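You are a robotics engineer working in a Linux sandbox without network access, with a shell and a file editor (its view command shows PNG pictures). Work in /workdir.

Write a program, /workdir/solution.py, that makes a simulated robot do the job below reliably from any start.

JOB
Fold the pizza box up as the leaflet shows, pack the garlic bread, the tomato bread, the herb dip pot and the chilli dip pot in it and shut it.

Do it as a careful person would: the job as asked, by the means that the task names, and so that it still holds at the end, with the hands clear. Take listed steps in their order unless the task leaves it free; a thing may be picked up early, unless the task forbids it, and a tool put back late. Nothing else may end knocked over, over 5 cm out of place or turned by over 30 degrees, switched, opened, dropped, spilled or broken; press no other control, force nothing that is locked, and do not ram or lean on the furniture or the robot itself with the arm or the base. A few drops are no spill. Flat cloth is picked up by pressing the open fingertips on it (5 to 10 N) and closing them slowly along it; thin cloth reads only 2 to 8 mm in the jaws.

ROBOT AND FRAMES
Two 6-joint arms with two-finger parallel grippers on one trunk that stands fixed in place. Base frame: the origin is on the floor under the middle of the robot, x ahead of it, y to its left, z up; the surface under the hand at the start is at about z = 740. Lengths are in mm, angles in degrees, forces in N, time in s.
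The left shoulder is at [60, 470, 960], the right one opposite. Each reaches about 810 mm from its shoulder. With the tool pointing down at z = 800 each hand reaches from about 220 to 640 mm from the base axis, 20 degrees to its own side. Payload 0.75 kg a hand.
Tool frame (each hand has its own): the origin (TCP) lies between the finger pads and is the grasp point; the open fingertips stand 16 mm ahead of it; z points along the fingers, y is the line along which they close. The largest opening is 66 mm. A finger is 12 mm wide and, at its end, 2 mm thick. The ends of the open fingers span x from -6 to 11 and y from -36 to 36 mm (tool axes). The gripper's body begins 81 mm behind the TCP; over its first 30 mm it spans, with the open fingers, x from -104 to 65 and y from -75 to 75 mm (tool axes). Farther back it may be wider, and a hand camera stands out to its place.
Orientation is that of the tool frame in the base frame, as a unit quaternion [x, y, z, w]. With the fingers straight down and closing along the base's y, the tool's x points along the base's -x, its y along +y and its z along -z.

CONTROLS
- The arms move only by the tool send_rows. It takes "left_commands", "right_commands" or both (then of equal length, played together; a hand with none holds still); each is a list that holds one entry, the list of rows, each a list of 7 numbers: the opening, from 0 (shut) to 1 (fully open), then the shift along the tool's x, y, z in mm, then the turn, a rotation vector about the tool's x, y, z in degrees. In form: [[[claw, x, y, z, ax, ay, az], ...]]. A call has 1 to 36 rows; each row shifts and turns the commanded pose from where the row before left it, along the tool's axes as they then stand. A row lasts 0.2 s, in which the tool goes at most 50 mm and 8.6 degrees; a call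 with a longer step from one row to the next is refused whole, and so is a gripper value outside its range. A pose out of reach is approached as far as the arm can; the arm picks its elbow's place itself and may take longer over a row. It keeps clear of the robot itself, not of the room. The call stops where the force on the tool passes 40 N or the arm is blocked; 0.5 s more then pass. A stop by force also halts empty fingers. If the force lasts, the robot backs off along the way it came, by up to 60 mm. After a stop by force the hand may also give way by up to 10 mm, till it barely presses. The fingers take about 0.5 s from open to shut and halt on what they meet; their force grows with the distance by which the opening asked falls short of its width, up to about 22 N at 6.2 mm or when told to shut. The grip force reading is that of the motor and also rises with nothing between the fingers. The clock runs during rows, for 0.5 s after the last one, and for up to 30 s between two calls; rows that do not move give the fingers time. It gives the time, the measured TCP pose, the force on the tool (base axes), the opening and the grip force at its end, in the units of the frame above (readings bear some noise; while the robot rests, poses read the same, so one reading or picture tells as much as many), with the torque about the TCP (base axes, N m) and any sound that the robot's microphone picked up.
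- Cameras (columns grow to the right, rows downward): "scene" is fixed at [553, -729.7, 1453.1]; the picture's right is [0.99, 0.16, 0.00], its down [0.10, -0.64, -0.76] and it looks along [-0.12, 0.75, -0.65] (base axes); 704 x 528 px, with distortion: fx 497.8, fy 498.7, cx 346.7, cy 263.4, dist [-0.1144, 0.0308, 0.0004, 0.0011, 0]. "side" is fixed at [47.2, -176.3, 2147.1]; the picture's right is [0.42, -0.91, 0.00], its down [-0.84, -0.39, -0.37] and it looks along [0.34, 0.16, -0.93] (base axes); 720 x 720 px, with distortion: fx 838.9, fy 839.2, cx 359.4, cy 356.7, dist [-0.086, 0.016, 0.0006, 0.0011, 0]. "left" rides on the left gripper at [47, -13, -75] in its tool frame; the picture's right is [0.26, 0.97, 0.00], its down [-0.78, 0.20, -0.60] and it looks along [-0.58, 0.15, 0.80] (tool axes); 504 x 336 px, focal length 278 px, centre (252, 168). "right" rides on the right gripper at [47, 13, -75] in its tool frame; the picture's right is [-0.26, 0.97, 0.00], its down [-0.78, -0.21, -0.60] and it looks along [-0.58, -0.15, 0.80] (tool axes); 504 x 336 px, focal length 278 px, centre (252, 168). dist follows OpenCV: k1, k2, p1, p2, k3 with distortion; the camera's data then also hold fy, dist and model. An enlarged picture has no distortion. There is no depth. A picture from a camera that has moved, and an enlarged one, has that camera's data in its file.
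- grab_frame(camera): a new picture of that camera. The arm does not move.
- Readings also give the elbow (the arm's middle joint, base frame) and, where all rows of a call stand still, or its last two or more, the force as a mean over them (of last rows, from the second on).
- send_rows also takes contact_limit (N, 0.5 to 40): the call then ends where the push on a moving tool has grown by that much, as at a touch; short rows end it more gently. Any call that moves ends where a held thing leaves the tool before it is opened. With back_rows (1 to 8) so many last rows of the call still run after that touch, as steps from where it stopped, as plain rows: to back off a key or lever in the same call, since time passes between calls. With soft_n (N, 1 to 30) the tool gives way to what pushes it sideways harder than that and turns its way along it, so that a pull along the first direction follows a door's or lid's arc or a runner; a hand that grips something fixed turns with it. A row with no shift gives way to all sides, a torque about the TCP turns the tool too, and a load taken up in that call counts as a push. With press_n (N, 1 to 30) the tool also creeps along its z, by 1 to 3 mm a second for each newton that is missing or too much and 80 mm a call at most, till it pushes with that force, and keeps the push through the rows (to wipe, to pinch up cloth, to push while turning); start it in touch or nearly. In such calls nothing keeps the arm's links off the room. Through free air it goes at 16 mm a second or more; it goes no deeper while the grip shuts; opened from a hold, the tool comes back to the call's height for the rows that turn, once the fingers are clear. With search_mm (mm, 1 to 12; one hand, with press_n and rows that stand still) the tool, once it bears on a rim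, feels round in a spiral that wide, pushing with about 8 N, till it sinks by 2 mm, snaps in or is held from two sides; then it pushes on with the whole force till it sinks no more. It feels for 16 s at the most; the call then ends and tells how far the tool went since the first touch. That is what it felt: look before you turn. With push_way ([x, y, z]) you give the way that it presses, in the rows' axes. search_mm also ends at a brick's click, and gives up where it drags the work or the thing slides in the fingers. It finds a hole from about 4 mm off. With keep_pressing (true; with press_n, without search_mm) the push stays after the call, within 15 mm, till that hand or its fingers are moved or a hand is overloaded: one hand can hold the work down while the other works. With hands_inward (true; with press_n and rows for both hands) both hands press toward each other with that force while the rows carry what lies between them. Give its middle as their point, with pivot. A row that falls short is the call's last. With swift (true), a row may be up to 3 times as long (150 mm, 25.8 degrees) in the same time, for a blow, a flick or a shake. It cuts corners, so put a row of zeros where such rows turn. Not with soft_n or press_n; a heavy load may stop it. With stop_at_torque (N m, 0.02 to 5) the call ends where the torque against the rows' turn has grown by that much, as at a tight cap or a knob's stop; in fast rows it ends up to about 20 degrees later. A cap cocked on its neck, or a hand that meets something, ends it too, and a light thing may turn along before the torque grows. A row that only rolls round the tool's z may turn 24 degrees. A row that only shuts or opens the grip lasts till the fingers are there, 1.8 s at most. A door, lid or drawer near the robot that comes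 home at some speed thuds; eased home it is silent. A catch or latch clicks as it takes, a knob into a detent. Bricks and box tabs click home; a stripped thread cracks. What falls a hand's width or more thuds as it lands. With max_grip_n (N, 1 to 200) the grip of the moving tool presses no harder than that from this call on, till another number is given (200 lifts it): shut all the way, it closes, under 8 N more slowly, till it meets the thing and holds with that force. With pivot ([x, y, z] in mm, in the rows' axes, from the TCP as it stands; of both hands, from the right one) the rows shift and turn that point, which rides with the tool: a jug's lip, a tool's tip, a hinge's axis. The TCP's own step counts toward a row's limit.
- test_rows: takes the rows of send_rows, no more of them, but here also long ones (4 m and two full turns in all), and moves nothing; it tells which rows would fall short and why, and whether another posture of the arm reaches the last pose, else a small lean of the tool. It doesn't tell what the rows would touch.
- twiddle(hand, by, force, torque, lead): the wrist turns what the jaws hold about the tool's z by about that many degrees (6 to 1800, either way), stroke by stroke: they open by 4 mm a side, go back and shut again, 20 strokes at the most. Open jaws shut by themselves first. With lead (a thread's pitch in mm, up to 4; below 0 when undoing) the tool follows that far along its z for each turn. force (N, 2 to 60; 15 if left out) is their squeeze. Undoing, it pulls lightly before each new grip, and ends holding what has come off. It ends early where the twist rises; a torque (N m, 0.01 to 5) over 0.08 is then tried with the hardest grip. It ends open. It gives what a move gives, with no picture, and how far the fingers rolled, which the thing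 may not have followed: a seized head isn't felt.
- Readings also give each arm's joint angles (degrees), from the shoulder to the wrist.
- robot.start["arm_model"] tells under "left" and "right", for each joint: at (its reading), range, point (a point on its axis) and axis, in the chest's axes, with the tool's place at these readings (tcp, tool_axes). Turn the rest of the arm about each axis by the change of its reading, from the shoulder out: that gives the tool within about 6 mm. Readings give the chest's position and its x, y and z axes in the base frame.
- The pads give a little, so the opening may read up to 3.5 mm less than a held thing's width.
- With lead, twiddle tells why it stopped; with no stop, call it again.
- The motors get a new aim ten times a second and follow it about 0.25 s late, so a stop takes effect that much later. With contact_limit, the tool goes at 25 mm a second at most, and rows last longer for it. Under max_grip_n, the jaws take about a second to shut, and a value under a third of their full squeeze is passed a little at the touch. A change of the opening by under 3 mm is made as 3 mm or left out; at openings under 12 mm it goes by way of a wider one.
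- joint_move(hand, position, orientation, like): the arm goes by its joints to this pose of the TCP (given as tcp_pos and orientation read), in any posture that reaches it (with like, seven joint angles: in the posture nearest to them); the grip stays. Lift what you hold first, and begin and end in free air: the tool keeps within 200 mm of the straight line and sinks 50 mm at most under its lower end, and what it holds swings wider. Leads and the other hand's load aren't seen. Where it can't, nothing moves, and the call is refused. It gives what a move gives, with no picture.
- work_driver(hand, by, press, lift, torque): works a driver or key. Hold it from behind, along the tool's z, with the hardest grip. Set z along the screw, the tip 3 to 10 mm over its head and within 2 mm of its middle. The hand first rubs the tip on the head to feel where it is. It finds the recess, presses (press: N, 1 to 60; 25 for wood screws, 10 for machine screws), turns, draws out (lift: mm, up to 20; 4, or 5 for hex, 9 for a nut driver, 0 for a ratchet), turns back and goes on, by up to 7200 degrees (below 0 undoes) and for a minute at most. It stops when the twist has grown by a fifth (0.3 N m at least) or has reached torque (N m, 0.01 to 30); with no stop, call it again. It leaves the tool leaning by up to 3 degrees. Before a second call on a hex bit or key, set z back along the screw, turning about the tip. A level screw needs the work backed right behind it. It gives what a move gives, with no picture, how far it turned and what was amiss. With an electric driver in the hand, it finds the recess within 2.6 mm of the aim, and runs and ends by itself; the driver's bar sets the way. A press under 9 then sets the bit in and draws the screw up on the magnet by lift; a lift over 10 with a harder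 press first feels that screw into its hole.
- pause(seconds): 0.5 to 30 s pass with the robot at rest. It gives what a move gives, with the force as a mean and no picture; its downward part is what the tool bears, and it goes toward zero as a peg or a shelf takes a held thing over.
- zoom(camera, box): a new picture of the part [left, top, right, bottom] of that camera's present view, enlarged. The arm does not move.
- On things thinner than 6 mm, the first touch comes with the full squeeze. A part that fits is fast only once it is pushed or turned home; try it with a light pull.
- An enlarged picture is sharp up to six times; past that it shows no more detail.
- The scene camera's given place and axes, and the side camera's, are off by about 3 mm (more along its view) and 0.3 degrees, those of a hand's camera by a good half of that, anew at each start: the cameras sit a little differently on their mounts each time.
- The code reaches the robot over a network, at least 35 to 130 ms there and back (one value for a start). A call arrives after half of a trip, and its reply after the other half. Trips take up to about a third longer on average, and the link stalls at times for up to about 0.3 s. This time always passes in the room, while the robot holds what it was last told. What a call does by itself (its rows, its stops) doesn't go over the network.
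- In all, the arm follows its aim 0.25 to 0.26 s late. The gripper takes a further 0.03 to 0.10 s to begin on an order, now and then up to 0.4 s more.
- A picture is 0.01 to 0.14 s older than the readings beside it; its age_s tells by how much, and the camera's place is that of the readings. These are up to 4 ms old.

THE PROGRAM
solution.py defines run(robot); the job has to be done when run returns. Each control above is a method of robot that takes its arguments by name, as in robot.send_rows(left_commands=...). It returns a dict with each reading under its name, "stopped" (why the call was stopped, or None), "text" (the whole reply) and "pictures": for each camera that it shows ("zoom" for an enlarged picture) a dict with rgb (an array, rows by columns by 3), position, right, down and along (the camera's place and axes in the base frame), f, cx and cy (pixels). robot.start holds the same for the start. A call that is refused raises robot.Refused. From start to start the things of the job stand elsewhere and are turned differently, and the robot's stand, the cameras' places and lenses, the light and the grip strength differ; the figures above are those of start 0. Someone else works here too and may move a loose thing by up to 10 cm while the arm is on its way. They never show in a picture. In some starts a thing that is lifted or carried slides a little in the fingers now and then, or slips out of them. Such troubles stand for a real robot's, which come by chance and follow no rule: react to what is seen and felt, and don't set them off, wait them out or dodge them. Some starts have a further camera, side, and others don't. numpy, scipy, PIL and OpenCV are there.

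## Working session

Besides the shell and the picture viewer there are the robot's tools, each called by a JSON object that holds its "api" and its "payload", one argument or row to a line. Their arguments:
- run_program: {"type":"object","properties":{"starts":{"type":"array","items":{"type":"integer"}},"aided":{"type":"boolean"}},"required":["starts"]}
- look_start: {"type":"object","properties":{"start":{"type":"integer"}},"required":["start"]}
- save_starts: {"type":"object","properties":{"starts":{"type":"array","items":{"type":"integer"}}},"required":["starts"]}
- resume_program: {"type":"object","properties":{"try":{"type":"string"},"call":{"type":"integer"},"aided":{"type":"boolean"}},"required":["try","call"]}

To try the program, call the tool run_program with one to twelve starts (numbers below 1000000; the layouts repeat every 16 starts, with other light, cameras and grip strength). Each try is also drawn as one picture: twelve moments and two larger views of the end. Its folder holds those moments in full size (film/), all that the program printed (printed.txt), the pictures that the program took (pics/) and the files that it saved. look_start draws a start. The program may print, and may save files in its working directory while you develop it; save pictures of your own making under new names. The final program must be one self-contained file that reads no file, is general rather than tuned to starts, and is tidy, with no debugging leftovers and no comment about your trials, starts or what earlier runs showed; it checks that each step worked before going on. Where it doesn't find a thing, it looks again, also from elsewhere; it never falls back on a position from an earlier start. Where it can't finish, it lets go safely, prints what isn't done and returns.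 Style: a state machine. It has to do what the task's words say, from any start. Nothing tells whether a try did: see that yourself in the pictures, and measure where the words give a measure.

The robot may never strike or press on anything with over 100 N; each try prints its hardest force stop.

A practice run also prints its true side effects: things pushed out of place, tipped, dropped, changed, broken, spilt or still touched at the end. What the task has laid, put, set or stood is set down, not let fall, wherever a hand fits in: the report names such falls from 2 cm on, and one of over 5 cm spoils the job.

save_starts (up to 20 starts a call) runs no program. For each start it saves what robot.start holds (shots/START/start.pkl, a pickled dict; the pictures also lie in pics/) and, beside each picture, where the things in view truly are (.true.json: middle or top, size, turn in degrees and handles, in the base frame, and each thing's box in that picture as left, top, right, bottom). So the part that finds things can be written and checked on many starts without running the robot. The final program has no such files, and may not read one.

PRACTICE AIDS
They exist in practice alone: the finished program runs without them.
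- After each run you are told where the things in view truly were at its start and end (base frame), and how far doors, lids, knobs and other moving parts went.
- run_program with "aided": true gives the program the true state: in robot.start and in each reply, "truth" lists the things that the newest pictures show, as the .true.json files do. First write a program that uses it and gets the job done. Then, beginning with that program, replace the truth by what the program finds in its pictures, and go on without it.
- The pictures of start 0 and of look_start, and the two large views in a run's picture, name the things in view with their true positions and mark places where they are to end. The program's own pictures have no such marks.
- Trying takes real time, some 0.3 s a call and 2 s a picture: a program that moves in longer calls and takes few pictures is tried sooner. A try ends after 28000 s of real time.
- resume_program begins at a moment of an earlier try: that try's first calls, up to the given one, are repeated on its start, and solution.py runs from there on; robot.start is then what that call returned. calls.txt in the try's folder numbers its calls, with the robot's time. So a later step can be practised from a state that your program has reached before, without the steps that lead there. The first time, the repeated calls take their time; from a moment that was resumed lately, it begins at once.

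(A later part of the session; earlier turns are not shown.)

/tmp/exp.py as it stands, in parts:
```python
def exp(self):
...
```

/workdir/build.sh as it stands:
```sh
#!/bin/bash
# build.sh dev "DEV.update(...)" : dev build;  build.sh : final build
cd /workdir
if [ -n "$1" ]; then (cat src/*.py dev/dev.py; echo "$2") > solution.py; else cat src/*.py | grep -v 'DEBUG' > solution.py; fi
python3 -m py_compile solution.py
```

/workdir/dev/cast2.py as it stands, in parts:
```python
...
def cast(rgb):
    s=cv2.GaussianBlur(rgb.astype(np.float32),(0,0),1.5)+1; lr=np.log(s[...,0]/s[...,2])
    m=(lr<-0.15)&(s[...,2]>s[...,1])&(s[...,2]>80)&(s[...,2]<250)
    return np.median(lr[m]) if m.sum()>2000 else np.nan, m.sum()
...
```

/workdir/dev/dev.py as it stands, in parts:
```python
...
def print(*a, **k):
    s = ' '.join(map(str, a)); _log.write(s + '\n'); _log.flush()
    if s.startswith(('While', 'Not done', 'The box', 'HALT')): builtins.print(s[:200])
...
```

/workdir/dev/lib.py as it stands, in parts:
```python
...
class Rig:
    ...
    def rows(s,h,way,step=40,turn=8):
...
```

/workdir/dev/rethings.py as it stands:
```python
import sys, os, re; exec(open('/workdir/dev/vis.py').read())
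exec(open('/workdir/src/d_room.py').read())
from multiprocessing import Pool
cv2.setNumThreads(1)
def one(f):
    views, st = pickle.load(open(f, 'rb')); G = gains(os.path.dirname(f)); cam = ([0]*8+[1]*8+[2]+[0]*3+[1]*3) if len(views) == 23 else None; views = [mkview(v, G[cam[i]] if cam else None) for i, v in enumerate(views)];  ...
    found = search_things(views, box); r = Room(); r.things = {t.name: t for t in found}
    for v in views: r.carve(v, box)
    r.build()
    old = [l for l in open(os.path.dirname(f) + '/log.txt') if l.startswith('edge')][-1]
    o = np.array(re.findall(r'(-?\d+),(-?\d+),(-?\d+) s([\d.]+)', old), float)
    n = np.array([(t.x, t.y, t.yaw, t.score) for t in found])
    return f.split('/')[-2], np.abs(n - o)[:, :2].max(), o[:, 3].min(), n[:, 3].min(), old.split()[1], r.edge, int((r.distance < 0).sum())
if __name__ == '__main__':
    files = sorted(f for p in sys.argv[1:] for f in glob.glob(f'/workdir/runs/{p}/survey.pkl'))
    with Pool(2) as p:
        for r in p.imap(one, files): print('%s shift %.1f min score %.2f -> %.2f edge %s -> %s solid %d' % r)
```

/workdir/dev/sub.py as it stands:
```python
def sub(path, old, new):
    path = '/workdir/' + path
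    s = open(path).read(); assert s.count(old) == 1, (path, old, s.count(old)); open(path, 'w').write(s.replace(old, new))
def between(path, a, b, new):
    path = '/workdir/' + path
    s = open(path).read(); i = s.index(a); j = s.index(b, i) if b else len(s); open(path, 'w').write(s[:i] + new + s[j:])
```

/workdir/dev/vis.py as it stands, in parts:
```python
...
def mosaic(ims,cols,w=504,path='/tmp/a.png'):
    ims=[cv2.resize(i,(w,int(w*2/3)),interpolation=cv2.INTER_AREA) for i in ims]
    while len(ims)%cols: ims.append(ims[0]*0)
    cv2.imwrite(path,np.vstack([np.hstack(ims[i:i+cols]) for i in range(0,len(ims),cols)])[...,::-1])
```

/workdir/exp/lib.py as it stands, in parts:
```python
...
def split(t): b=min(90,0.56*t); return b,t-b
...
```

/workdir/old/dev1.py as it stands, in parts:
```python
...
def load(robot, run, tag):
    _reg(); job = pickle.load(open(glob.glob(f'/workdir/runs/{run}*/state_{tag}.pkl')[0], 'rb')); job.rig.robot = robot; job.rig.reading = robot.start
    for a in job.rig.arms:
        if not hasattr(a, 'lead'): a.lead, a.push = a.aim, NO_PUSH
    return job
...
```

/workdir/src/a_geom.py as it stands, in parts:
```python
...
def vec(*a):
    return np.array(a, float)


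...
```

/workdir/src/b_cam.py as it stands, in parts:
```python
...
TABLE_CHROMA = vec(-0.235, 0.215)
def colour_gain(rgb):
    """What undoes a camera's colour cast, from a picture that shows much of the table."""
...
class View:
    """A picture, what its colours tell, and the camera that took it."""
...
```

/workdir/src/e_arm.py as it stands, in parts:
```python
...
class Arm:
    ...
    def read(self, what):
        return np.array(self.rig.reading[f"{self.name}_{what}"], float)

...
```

View /tmp/a.png

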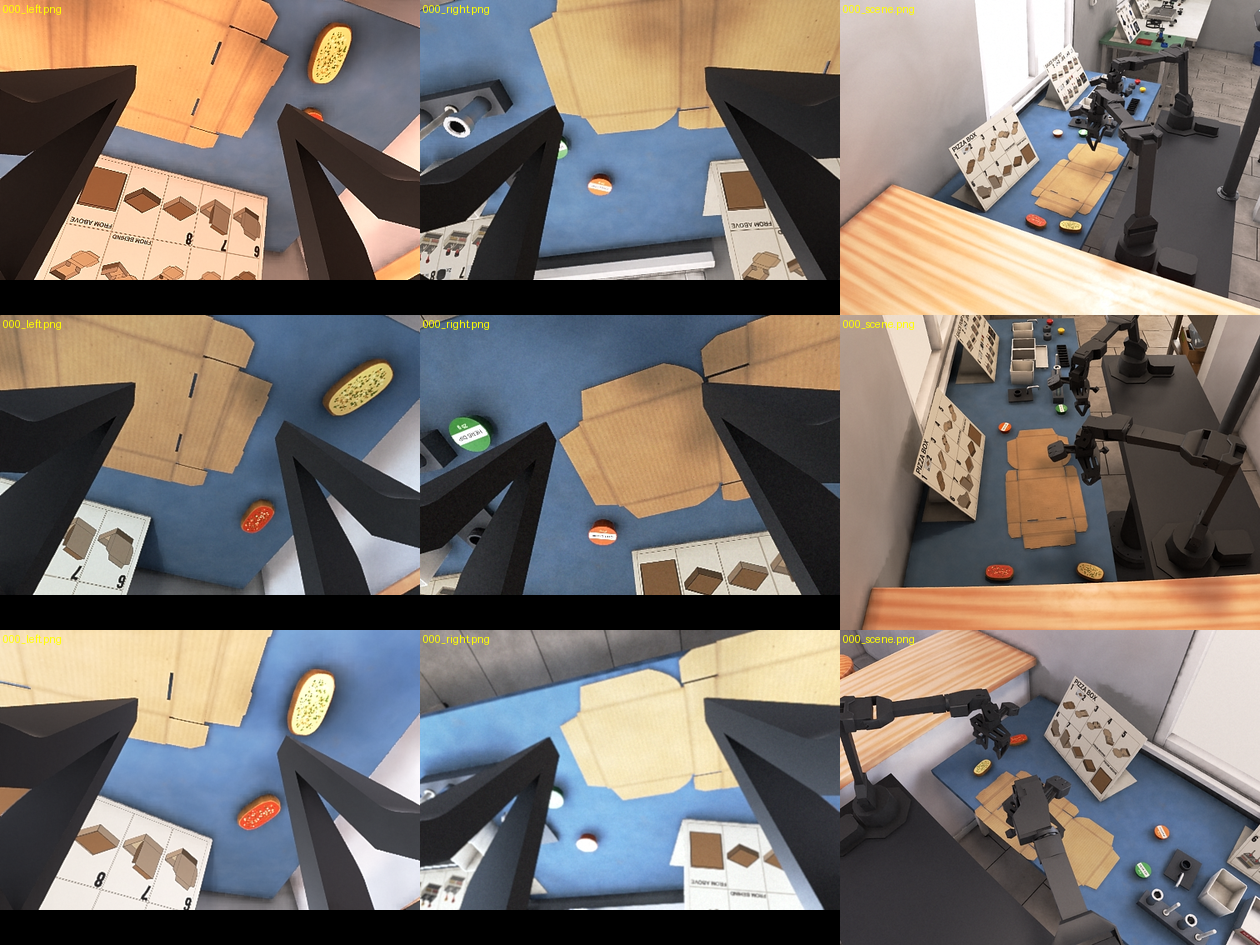

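```bash
cd /workdir; cat > /tmp/e.py <<'EOF'
exec(open('dev/sub.py').read())
between('src/b_cam.py', 'def colour_gain(rgb):', 'class View:', '''def colour_gain(rgb):
    """What undoes a camera's colour cast. The table is the bluest large surface in its picture."""
    some = cv2.blur(np.asarray(rgb, np.float32), (5, 5)).reshape(-1, 3) + 1
    some = some[(some.max(1) > 70) & (some.max(1) < 250)]
    chroma = np.log(some[:, ::2] / some[:, 1:2])
    blueness = chroma[:, 1] - chroma[:, 0]
    table = blueness >= np.percentile(blueness, 96)
    for _ in range(4):
        table = np.abs(blueness - np.median(blueness[table])) < 0.15
    return np.exp(np.insert(TABLE_CHROMA - np.median(chroma[table], 0), 1, 0)).astype(np.float32)


''')
EOF
cp src/b_cam.py /tmp/b_old.py; python3 /tmp/e.py; sed -n 1,22p src/b_cam.py; ls shots | tr '\n' ' '; ls shots/0 shots/0/pics
```

```text
# ------------------------------------------------------------------- cameras

# The logarithms of the blue table's red and blue over its green.
TABLE_CHROMA = vec(-0.235, 0.215)


def colour_gain(rgb):
    """What undoes a camera's colour cast. The table is the bluest large surface in its picture."""
    some = cv2.blur(np.asarray(rgb, np.float32), (5, 5)).reshape(-1, 3) + 1
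    some = some[(some.max(1) > 70) & (some.max(1) < 250)]
    chroma = np.log(some[:, ::2] / some[:, 1:2])
    blueness = chroma[:, 1] - chroma[:, 0]
    table = blueness >= np.percentile(blueness, 96)
    for _ in range(4):
        table = np.abs(blueness - np.median(blueness[table])) < 0.15
    return np.exp(np.insert(TABLE_CHROMA - np.median(chroma[table], 0), 1, 0)).astype(np.float32)


class View:
    """A picture, what its colours tell, and the camera that took it."""

    def __init__(self, picture, gain=1):
0 1 10 1000 101 11 118 12 123456 13 135 14 15 16 2 2001 3 30003 33 4 400005 5 50 555557 6 67 7 777783 8 84 9 999999 shots/0:
pics
start.pkl

shots/0/pics:
000_left.json
000_left.png
000_left.true.json
000_right.json
000_right.png
000_right.true.json
000_scene.json
000_scene.png
000_scene.true.json
000_side.json
000_side.png
000_side.true.json
```

{"api": "save_starts", "payload": {
  "starts": [5000,5001,5002,5003,5004,5005,5006,5007,5008,5009,5010,5011,5012,5013,5014,5015,5016,5017,5018,5019]
}}

```text
shots/5000: start.pkl, pics/000_scene.true.json, pics/000_right.true.json, pics/000_left.true.json, pics/000_side.true.json
shots/5001: start.pkl, pics/000_scene.true.json, pics/000_right.true.json, pics/000_left.true.json, pics/000_side.true.json
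shots/5002: start.pkl, pics/000_scene.true.json, pics/000_right.true.json, pics/000_left.true.json, pics/000_side.true.json
shots/5003: start.pkl, pics/000_scene.true.json, pics/000_right.true.json, pics/000_left.true.json, pics/000_side.true.json
shots/5004: start.pkl, pics/000_scene.true.json, pics/000_right.true.json, pics/000_left.true.json, pics/000_side.true.json
shots/5005: start.pkl, pics/000_scene.true.json, pics/000_right.true.json, pics/000_left.true.json, pics/000_side.true.json
shots/5006: start.pkl, pics/000_scene.true.json, pics/000_right.true.json, pics/000_left.true.json, pics/000_side.true.json
shots/5007: start.pkl, pics/000_scene.true.json, pics/000_right.true.json, pics/000_left.true.json, pics/000_side.true.json
shots/5008: start.pkl, pics/000_scene.true.json, pics/000_right.true.json, pics/000_left.true.json, pics/000_side.true.json
shots/5009: start.pkl, pics/000_scene.true.json, pics/000_right.true.json, pics/000_left.true.json, pics/000_side.true.json
shots/5010: start.pkl, pics/000_scene.true.json, pics/000_right.true.json, pics/000_left.true.json, pics/000_side.true.json
shots/5011: start.pkl, pics/000_scene.true.json, pics/000_right.true.json, pics/000_left.true.json, pics/000_side.true.json
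shots/5012: start.pkl, pics/000_scene.true.json, pics/000_right.true.json, pics/000_left.true.json, pics/000_side.true.json
shots/5013: start.pkl, pics/000_scene.true.json, pics/000_right.true.json, pics/000_left.true.json, pics/000_side.true.json
shots/5014: start.pkl, pics/000_scene.true.json, pics/000_right.true.json, pics/000_left.true.json, pics/000_side.true.json
shots/5015: start.pkl, pics/000_scene.true.json, pics/000_right.true.json, pics/000_left.true.json, pics/000_side.true.json
shots/5016: start.pkl, pics/000_scene.true.json, pics/000_right.true.json, pics/000_left.true.json, pics/000_side.true.json
shots/5017: start.pkl, pics/000_scene.true.json, pics/000_right.true.json, pics/000_left.true.json, pics/000_side.true.json
shots/5018: start.pkl, pics/000_scene.true.json, pics/000_right.true.json, pics/000_left.true.json, pics/000_side.true.json
shots/5019: start.pkl, pics/000_scene.true.json, pics/000_right.true.json, pics/000_left.true.json, pics/000_side.true.json
```

{"api": "save_starts", "payload": {
  "starts": [5020,5021,5022,5023,5024,5025,5026,5027,5028,5029,5030,5031,5032,5033,5034,5035,5036,5037,5038,5039]
}}

```text
shots/5020: start.pkl, pics/000_scene.true.json, pics/000_right.true.json, pics/000_left.true.json, pics/000_side.true.json
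shots/5021: start.pkl, pics/000_scene.true.json, pics/000_right.true.json, pics/000_left.true.json, pics/000_side.true.json
shots/5022: start.pkl, pics/000_scene.true.json, pics/000_right.true.json, pics/000_left.true.json, pics/000_side.true.json
shots/5023: start.pkl, pics/000_scene.true.json, pics/000_right.true.json, pics/000_left.true.json, pics/000_side.true.json
shots/5024: start.pkl, pics/000_scene.true.json, pics/000_right.true.json, pics/000_left.true.json, pics/000_side.true.json
shots/5025: start.pkl, pics/000_scene.true.json, pics/000_right.true.json, pics/000_left.true.json, pics/000_side.true.json
shots/5026: start.pkl, pics/000_scene.true.json, pics/000_right.true.json, pics/000_left.true.json, pics/000_side.true.json
shots/5027: start.pkl, pics/000_scene.true.json, pics/000_right.true.json, pics/000_left.true.json, pics/000_side.true.json
shots/5028: start.pkl, pics/000_scene.true.json, pics/000_right.true.json, pics/000_left.true.json, pics/000_side.true.json
shots/5029: start.pkl, pics/000_scene.true.json, pics/000_right.true.json, pics/000_left.true.json, pics/000_side.true.json
shots/5030: start.pkl, pics/000_scene.true.json, pics/000_right.true.json, pics/000_left.true.json, pics/000_side.true.json
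shots/5031: start.pkl, pics/000_scene.true.json, pics/000_right.true.json, pics/000_left.true.json, pics/000_side.true.json
shots/5032: start.pkl, pics/000_scene.true.json, pics/000_right.true.json, pics/000_left.true.json, pics/000_side.true.json
shots/5033: start.pkl, pics/000_scene.true.json, pics/000_right.true.json, pics/000_left.true.json, pics/000_side.true.json
shots/5034: start.pkl, pics/000_scene.true.json, pics/000_right.true.json, pics/000_left.true.json, pics/000_side.true.json
shots/5035: start.pkl, pics/000_scene.true.json, pics/000_right.true.json, pics/000_left.true.json, pics/000_side.true.json
shots/5036: start.pkl, pics/000_scene.true.json, pics/000_right.true.json, pics/000_left.true.json, pics/000_side.true.json
shots/5037: start.pkl, pics/000_scene.true.json, pics/000_right.true.json, pics/000_left.true.json, pics/000_side.true.json
shots/5038: start.pkl, pics/000_scene.true.json, pics/000_right.true.json, pics/000_left.true.json, pics/000_side.true.json
shots/5039: start.pkl, pics/000_scene.true.json, pics/000_right.true.json, pics/000_left.true.json, pics/000_side.true.json
```

{"api": "save_starts", "payload": {
  "starts": [5040,5041,5042,5043,5044,5045,5046,5047,5048,5049,5050,5051,5052,5053,5054,5055,5056,5057,5058,5059]
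}}

```text
shots/5040: start.pkl, pics/000_scene.true.json, pics/000_right.true.json, pics/000_left.true.json, pics/000_side.true.json
shots/5041: start.pkl, pics/000_scene.true.json, pics/000_right.true.json, pics/000_left.true.json, pics/000_side.true.json
shots/5042: start.pkl, pics/000_scene.true.json, pics/000_right.true.json, pics/000_left.true.json, pics/000_side.true.json
shots/5043: start.pkl, pics/000_scene.true.json, pics/000_right.true.json, pics/000_left.true.json, pics/000_side.true.json
shots/5044: start.pkl, pics/000_scene.true.json, pics/000_right.true.json, pics/000_left.true.json, pics/000_side.true.json
shots/5045: start.pkl, pics/000_scene.true.json, pics/000_right.true.json, pics/000_left.true.json, pics/000_side.true.json
shots/5046: start.pkl, pics/000_scene.true.json, pics/000_right.true.json, pics/000_left.true.json, pics/000_side.true.json
shots/5047: start.pkl, pics/000_scene.true.json, pics/000_right.true.json, pics/000_left.true.json, pics/000_side.true.json
shots/5048: start.pkl, pics/000_scene.true.json, pics/000_right.true.json, pics/000_left.true.json, pics/000_side.true.json
shots/5049: start.pkl, pics/000_scene.true.json, pics/000_right.true.json, pics/000_left.true.json, pics/000_side.true.json
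shots/5050: start.pkl, pics/000_scene.true.json, pics/000_right.true.json, pics/000_left.true.json, pics/000_side.true.json
shots/5051: start.pkl, pics/000_scene.true.json, pics/000_right.true.json, pics/000_left.true.json, pics/000_side.true.json
shots/5052: start.pkl, pics/000_scene.true.json, pics/000_right.true.json, pics/000_left.true.json, pics/000_side.true.json
shots/5053: start.pkl, pics/000_scene.true.json, pics/000_right.true.json, pics/000_left.true.json, pics/000_side.true.json
shots/5054: start.pkl, pics/000_scene.true.json, pics/000_right.true.json, pics/000_left.true.json, pics/000_side.true.json
shots/5055: start.pkl, pics/000_scene.true.json, pics/000_right.true.json, pics/000_left.true.json, pics/000_side.true.json
shots/5056: start.pkl, pics/000_scene.true.json, pics/000_right.true.json, pics/000_left.true.json, pics/000_side.true.json
shots/5057: start.pkl, pics/000_scene.true.json, pics/000_right.true.json, pics/000_left.true.json, pics/000_side.true.json
shots/5058: start.pkl, pics/000_scene.true.json, pics/000_right.true.json, pics/000_left.true.json, pics/000_side.true.json
shots/5059: start.pkl, pics/000_scene.true.json, pics/000_right.true.json, pics/000_left.true.json, pics/000_side.true.json
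```

{"api": "save_starts", "payload": {
  "starts": [5060,5061,5062,5063,5064,5065,5066,5067,5068,5069,5070,5071,5072,5073,5074,5075,5076,5077,5078,5079]
}}

```text
shots/5060: start.pkl, pics/000_scene.true.json, pics/000_right.true.json, pics/000_left.true.json, pics/000_side.true.json
shots/5061: start.pkl, pics/000_scene.true.json, pics/000_right.true.json, pics/000_left.true.json, pics/000_side.true.json
shots/5062: start.pkl, pics/000_scene.true.json, pics/000_right.true.json, pics/000_left.true.json, pics/000_side.true.json
shots/5063: start.pkl, pics/000_scene.true.json, pics/000_right.true.json, pics/000_left.true.json, pics/000_side.true.json
shots/5064: start.pkl, pics/000_scene.true.json, pics/000_right.true.json, pics/000_left.true.json, pics/000_side.true.json
shots/5065: start.pkl, pics/000_scene.true.json, pics/000_right.true.json, pics/000_left.true.json, pics/000_side.true.json
shots/5066: start.pkl, pics/000_scene.true.json, pics/000_right.true.json, pics/000_left.true.json, pics/000_side.true.json
shots/5067: start.pkl, pics/000_scene.true.json, pics/000_right.true.json, pics/000_left.true.json, pics/000_side.true.json
shots/5068: start.pkl, pics/000_scene.true.json, pics/000_right.true.json, pics/000_left.true.json, pics/000_side.true.json
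shots/5069: start.pkl, pics/000_scene.true.json, pics/000_right.true.json, pics/000_left.true.json, pics/000_side.true.json
shots/5070: start.pkl, pics/000_scene.true.json, pics/000_right.true.json, pics/000_left.true.json, pics/000_side.true.json
shots/5071: start.pkl, pics/000_scene.true.json, pics/000_right.true.json, pics/000_left.true.json, pics/000_side.true.json
shots/5072: start.pkl, pics/000_scene.true.json, pics/000_right.true.json, pics/000_left.true.json, pics/000_side.true.json
shots/5073: start.pkl, pics/000_scene.true.json, pics/000_right.true.json, pics/000_left.true.json, pics/000_side.true.json
shots/5074: start.pkl, pics/000_scene.true.json, pics/000_right.true.json, pics/000_left.true.json, pics/000_side.true.json
shots/5075: start.pkl, pics/000_scene.true.json, pics/000_right.true.json, pics/000_left.true.json, pics/000_side.true.json
shots/5076: start.pkl, pics/000_scene.true.json, pics/000_right.true.json, pics/000_left.true.json, pics/000_side.true.json
shots/5077: start.pkl, pics/000_scene.true.json, pics/000_right.true.json, pics/000_left.true.json, pics/000_side.true.json
shots/5078: start.pkl, pics/000_scene.true.json, pics/000_right.true.json, pics/000_left.true.json, pics/000_side.true.json
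shots/5079: start.pkl, pics/000_scene.true.json, pics/000_right.true.json, pics/000_left.true.json, pics/000_side.true.json
```

{"api": "save_starts", "payload": {
  "starts": [5080,5081,5082,5083,5084,5085,5086,5087,5088,5089,5090,5091,5092,5093,5094,5095,5096,5097,5098,5099]
}}

```text
shots/5080: start.pkl, pics/000_scene.true.json, pics/000_right.true.json, pics/000_left.true.json, pics/000_side.true.json
shots/5081: start.pkl, pics/000_scene.true.json, pics/000_right.true.json, pics/000_left.true.json, pics/000_side.true.json
shots/5082: start.pkl, pics/000_scene.true.json, pics/000_right.true.json, pics/000_left.true.json, pics/000_side.true.json
shots/5083: start.pkl, pics/000_scene.true.json, pics/000_right.true.json, pics/000_left.true.json, pics/000_side.true.json
shots/5084: start.pkl, pics/000_scene.true.json, pics/000_right.true.json, pics/000_left.true.json, pics/000_side.true.json
shots/5085: start.pkl, pics/000_scene.true.json, pics/000_right.true.json, pics/000_left.true.json, pics/000_side.true.json
shots/5086: start.pkl, pics/000_scene.true.json, pics/000_right.true.json, pics/000_left.true.json, pics/000_side.true.json
shots/5087: start.pkl, pics/000_scene.true.json, pics/000_right.true.json, pics/000_left.true.json, pics/000_side.true.json
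shots/5088: start.pkl, pics/000_scene.true.json, pics/000_right.true.json, pics/000_left.true.json, pics/000_side.true.json
shots/5089: start.pkl, pics/000_scene.true.json, pics/000_right.true.json, pics/000_left.true.json, pics/000_side.true.json
shots/5090: start.pkl, pics/000_scene.true.json, pics/000_right.true.json, pics/000_left.true.json, pics/000_side.true.json
shots/5091: start.pkl, pics/000_scene.true.json, pics/000_right.true.json, pics/000_left.true.json, pics/000_side.true.json
shots/5092: start.pkl, pics/000_scene.true.json, pics/000_right.true.json, pics/000_left.true.json, pics/000_side.true.json
shots/5093: start.pkl, pics/000_scene.true.json, pics/000_right.true.json, pics/000_left.true.json, pics/000_side.true.json
shots/5094: start.pkl, pics/000_scene.true.json, pics/000_right.true.json, pics/000_left.true.json, pics/000_side.true.json
shots/5095: start.pkl, pics/000_scene.true.json, pics/000_right.true.json, pics/000_left.true.json, pics/000_side.true.json
shots/5096: start.pkl, pics/000_scene.true.json, pics/000_right.true.json, pics/000_left.true.json, pics/000_side.true.json
shots/5097: start.pkl, pics/000_scene.true.json, pics/000_right.true.json, pics/000_left.true.json, pics/000_side.true.json
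shots/5098: start.pkl, pics/000_scene.true.json, pics/000_right.true.json, pics/000_left.true.json, pics/000_side.true.json
shots/5099: start.pkl, pics/000_scene.true.json, pics/000_right.true.json, pics/000_left.true.json, pics/000_side.true.json
```

```bash
cd /workdir; cat > dev/casts2.py <<'EOF'
exec(open('/workdir/dev/vis.py').read())
np.set_printoptions(precision=2)
import os,re
new_gain=colour_gain
def old_gain(rgb):
    some = cv2.blur(np.asarray(rgb, np.float32), (3, 3)).reshape(-1, 3) + 1
    chroma = np.log(some[:, ::2] / some[:, 1:2])
    blue = (chroma[:, 1] > np.maximum(chroma[:, 0] + 0.18, 0)) & (some[:, 2] > 80) & (some[:, 2] < 250)
    if blue.mean() < 0.02: return np.ones(3)
    return np.exp(np.insert(TABLE_CHROMA - np.median(chroma[blue], 0), 1, 0))
dirs=pickle.load(open('/tmp/startdirs.pkl','rb'))
for d in glob.glob('/workdir/shots/*/pics'): dirs.setdefault(int(d.split('/')[-2]),d)
print(len(dirs)); rows=[]
for s,d in dirs.items():
    for c in ('left','right','scene'):
        rgb=cv2.imread(f'{d}/000_{c}.png')[...,::-1]
        g,o=new_gain(rgb),old_gain(rgb)
        v=View(dict(rgb=rgb,position=[0,0,0],right=X,down=Y,along=Z,f=1,cx=0,cy=0),g)
        tint=v.warm/(v.smooth.sum(-1)+60); m=v.card>0.5
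        cast=[np.abs(np.log(new_gain(np.clip(rgb*k,0,255))*k/g)).max() for k in (vec(1.25,1,.85),vec(.8,1,1.15))]
        rows.append(dict(s=s,c=c,d=d,g=np.log(g)[::2],diff=np.abs(np.log(g/o)).max(),table=(v.table>.5).mean(),card=m.mean(),ctint=np.median(tint[m]),hid=v.hidden.mean(),cast=max(cast),tb=np.median(v.smooth[v.table>.5].sum(-1))/3,cb=np.median(v.smooth[m].sum(-1))/3))
pickle.dump(rows,open('/tmp/casts.pkl','wb'))
for c in ('left','right','scene'):
    R=[r for r in rows if r['c']==c]; print(c,'gain pct',np.percentile([r['g'] for r in R],[0,2,50,98,100],axis=0).T.tolist().__repr__()[:0],np.percentile([r['g'] for r in R],[0,2,50,98,100],axis=0).T)
    for k,sg in (('diff',-1),('cast',-1),('table',1),('table',-1),('card',1),('ctint',1),('hid',1),('hid',-1),('tb',1),('tb',-1),('cb',-1)):
        S=sorted(R,key=lambda r:sg*r[k]); print('  ',k,'min' if sg>0 else 'max',' '.join(f"{r['s']}:{r[k]:.2f}" for r in S[:5]),' median %.2f'%S[len(S)//2][k])
EOF
python3 dev/casts2.py
```

```text
214
left gain pct  [[-0.21 -0.09 -0.01  0.08  0.14]
 [-0.12 -0.09  0.01  0.1   0.12]]
   diff max 244:0.21 7:0.01 203:0.00 5049:0.00 233:0.00  median 0.00
   cast max 5049:0.01 5098:0.01 174:0.01 226:0.01 5039:0.00  median 0.00
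   table min 236:0.19 169:0.19 223:0.20 5012:0.21 5081:0.21  median 0.27
   table max 5034:0.38 209:0.37 170:0.37 5062:0.37 5089:0.36  median 0.27
   card min 5089:0.09 5018:0.10 5041:0.10 5025:0.11 209:0.12  median 0.25
   ctint min 5089:0.11 5009:0.12 5098:0.12 5057:0.13 204:0.13  median 0.17
   hid min 5011:0.23 5009:0.25 123456:0.26 204:0.26 5089:0.26  median 0.30
   hid max 5079:0.34 195:0.33 5043:0.33 5034:0.33 209:0.32  median 0.30
   tb min 5049:72.68 182:74.07 228:74.59 223:75.30 190:75.71  median 100.63
   tb max 5089:152.20 5098:150.95 5009:141.35 204:137.36 5008:134.27  median 100.53
   cb max 5098:222.37 5009:209.46 204:208.32 5008:208.14 10:202.52  median 162.51
right gain pct  [[-0.11 -0.06  0.01  0.09  0.13]
 [-0.11 -0.08 -0.    0.08  0.12]]
   diff max 204:0.01 230:0.01 5057:0.00 5077:0.00 5062:0.00  median 0.00
   cast max 5009:0.04 230:0.04 204:0.04 5062:0.03 5057:0.03  median 0.00
   table min 208:0.20 219:0.20 176:0.21 5035:0.21 187:0.21  median 0.27
   table max 67:0.40 179:0.37 5019:0.37 5091:0.37 3:0.37  median 0.27
   card min 5019:0.01 118:0.02 5014:0.02 182:0.02 5062:0.02  median 0.27
   ctint min 204:0.12 13:0.12 5007:0.13 5057:0.13 5009:0.13  median 0.18
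   hid min 204:0.23 230:0.24 5008:0.27 5011:0.27 2001:0.28  median 0.33
   hid max 5046:0.38 5048:0.38 5019:0.37 182:0.37 5014:0.37  median 0.33
   tb min 5002:94.70 5058:94.97 225:98.89 5050:99.43 191:99.49  median 131.83
   tb max 5009:194.68 5042:192.53 5062:180.04 204:176.74 5007:175.17  median 131.30
   cb max 204:223.86 5092:213.99 5042:213.10 5007:211.22 5044:210.31  median 161.60
scene gain pct  [[-0.11 -0.1  -0.01  0.06  0.1 ]
 [-0.09 -0.07  0.    0.09  0.11]]
   diff max 243:0.01 240:0.01 224:0.00 5078:0.00 5071:0.00  median 0.00
   cast max 5098:0.01 240:0.01 5092:0.01 224:0.00 5018:0.00  median 0.00
   table min 233:0.03 231:0.04 5004:0.05 5068:0.05 244:0.06  median 0.18
   table max 555557:0.25 1:0.25 193:0.24 5022:0.24 2:0.23  median 0.18
   card min 5076:0.08 30003:0.09 5028:0.09 5052:0.09 212:0.09  median 0.16
   ctint min 5009:0.12 5092:0.13 84:0.13 192:0.13 5095:0.14  median 0.17
   hid min 15:0.09 5004:0.10 179:0.13 5072:0.13 244:0.13  median 0.27
   hid max 12:0.38 5001:0.37 5046:0.36 163:0.36 5084:0.36  median 0.27
   tb min 5040:74.16 240:75.60 5001:75.92 5:79.06 5094:79.10  median 104.39
   tb max 5092:147.83 30003:147.10 5098:144.38 5009:143.93 5083:141.24  median 104.27
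   cb max 5092:209.33 5098:205.12 5004:203.00 161:201.39 180:198.57  median 164.08
```

```bash
cd /workdir; cat > /tmp/t.py <<'EOF'
exec(open('/workdir/dev/vis.py').read())
ims=[]
for s,c in ((5089,'left'),(5098,'left'),(5009,'right'),(5042,'right'),(5092,'right'),(5049,'left')):
    rgb=cv2.imread(f'/workdir/shots/{s}/pics/000_{c}.png')[...,::-1]
    v=View(dict(rgb=rgb,position=[0,0,0],right=X,down=Y,along=Z,f=1,cx=0,cy=0),colour_gain(rgb))
    a=rgb.copy(); cv2.putText(a,f'{s} {c}',(4,16),0,0.6,(255,0,0),2)
    ims+=[a,(np.dstack([v.card,v.hidden*0.5,v.table])*255).astype(np.uint8)]
mosaic(ims,4,330)
EOF
python3 /tmp/t.py
```

```text
(no output)
```

View /tmp/a.png

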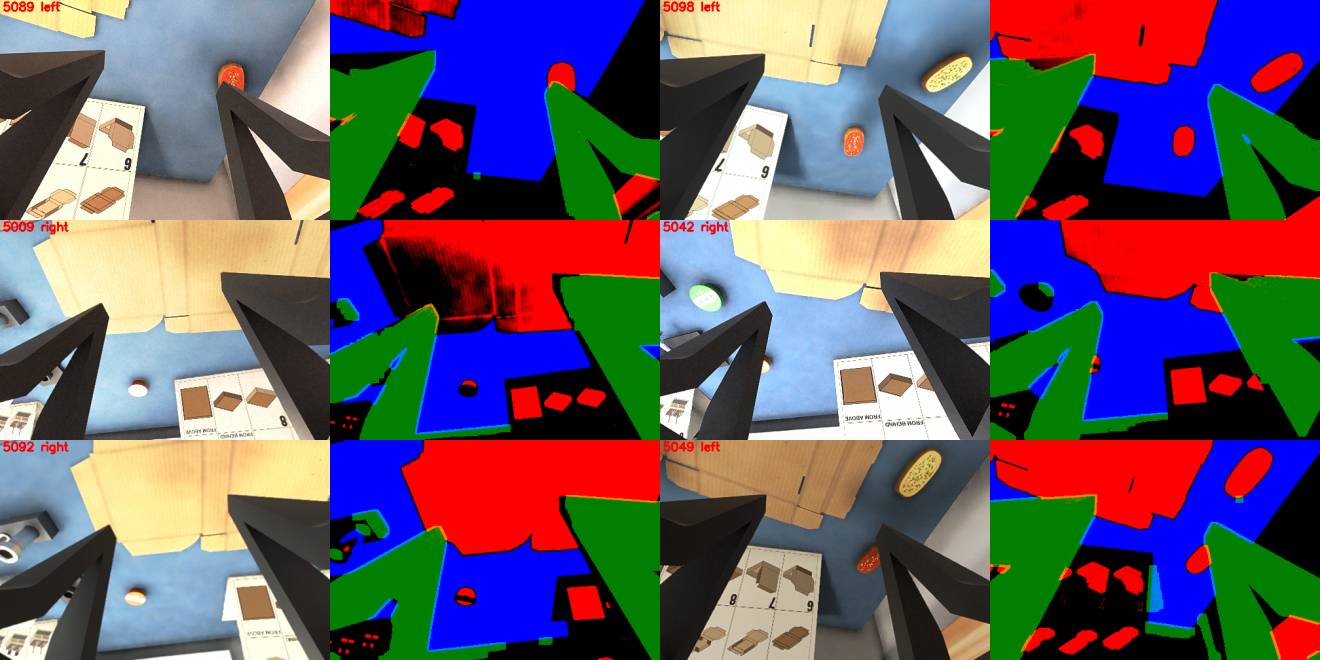

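```bash
cd /workdir; ./build.sh dev "DEV.update(max_trouble=99)"; python3 dev/rethings.py "136_start23[4-7]" 2>&1 | tail -5
```

```text
136_start234 shift 0.5 min score 0.74 -> 0.74 edge 225.0 -> 225.0 solid 111043
136_start235 shift 0.5 min score 0.72 -> 0.72 edge 315.0 -> 315.0 solid 91622
136_start236 shift 0.5 min score 0.70 -> 0.70 edge 325.0 -> 325.0 solid 84597
136_start237 shift 0.5 min score 0.75 -> 0.75 edge 215.0 -> 215.0 solid 119749
```

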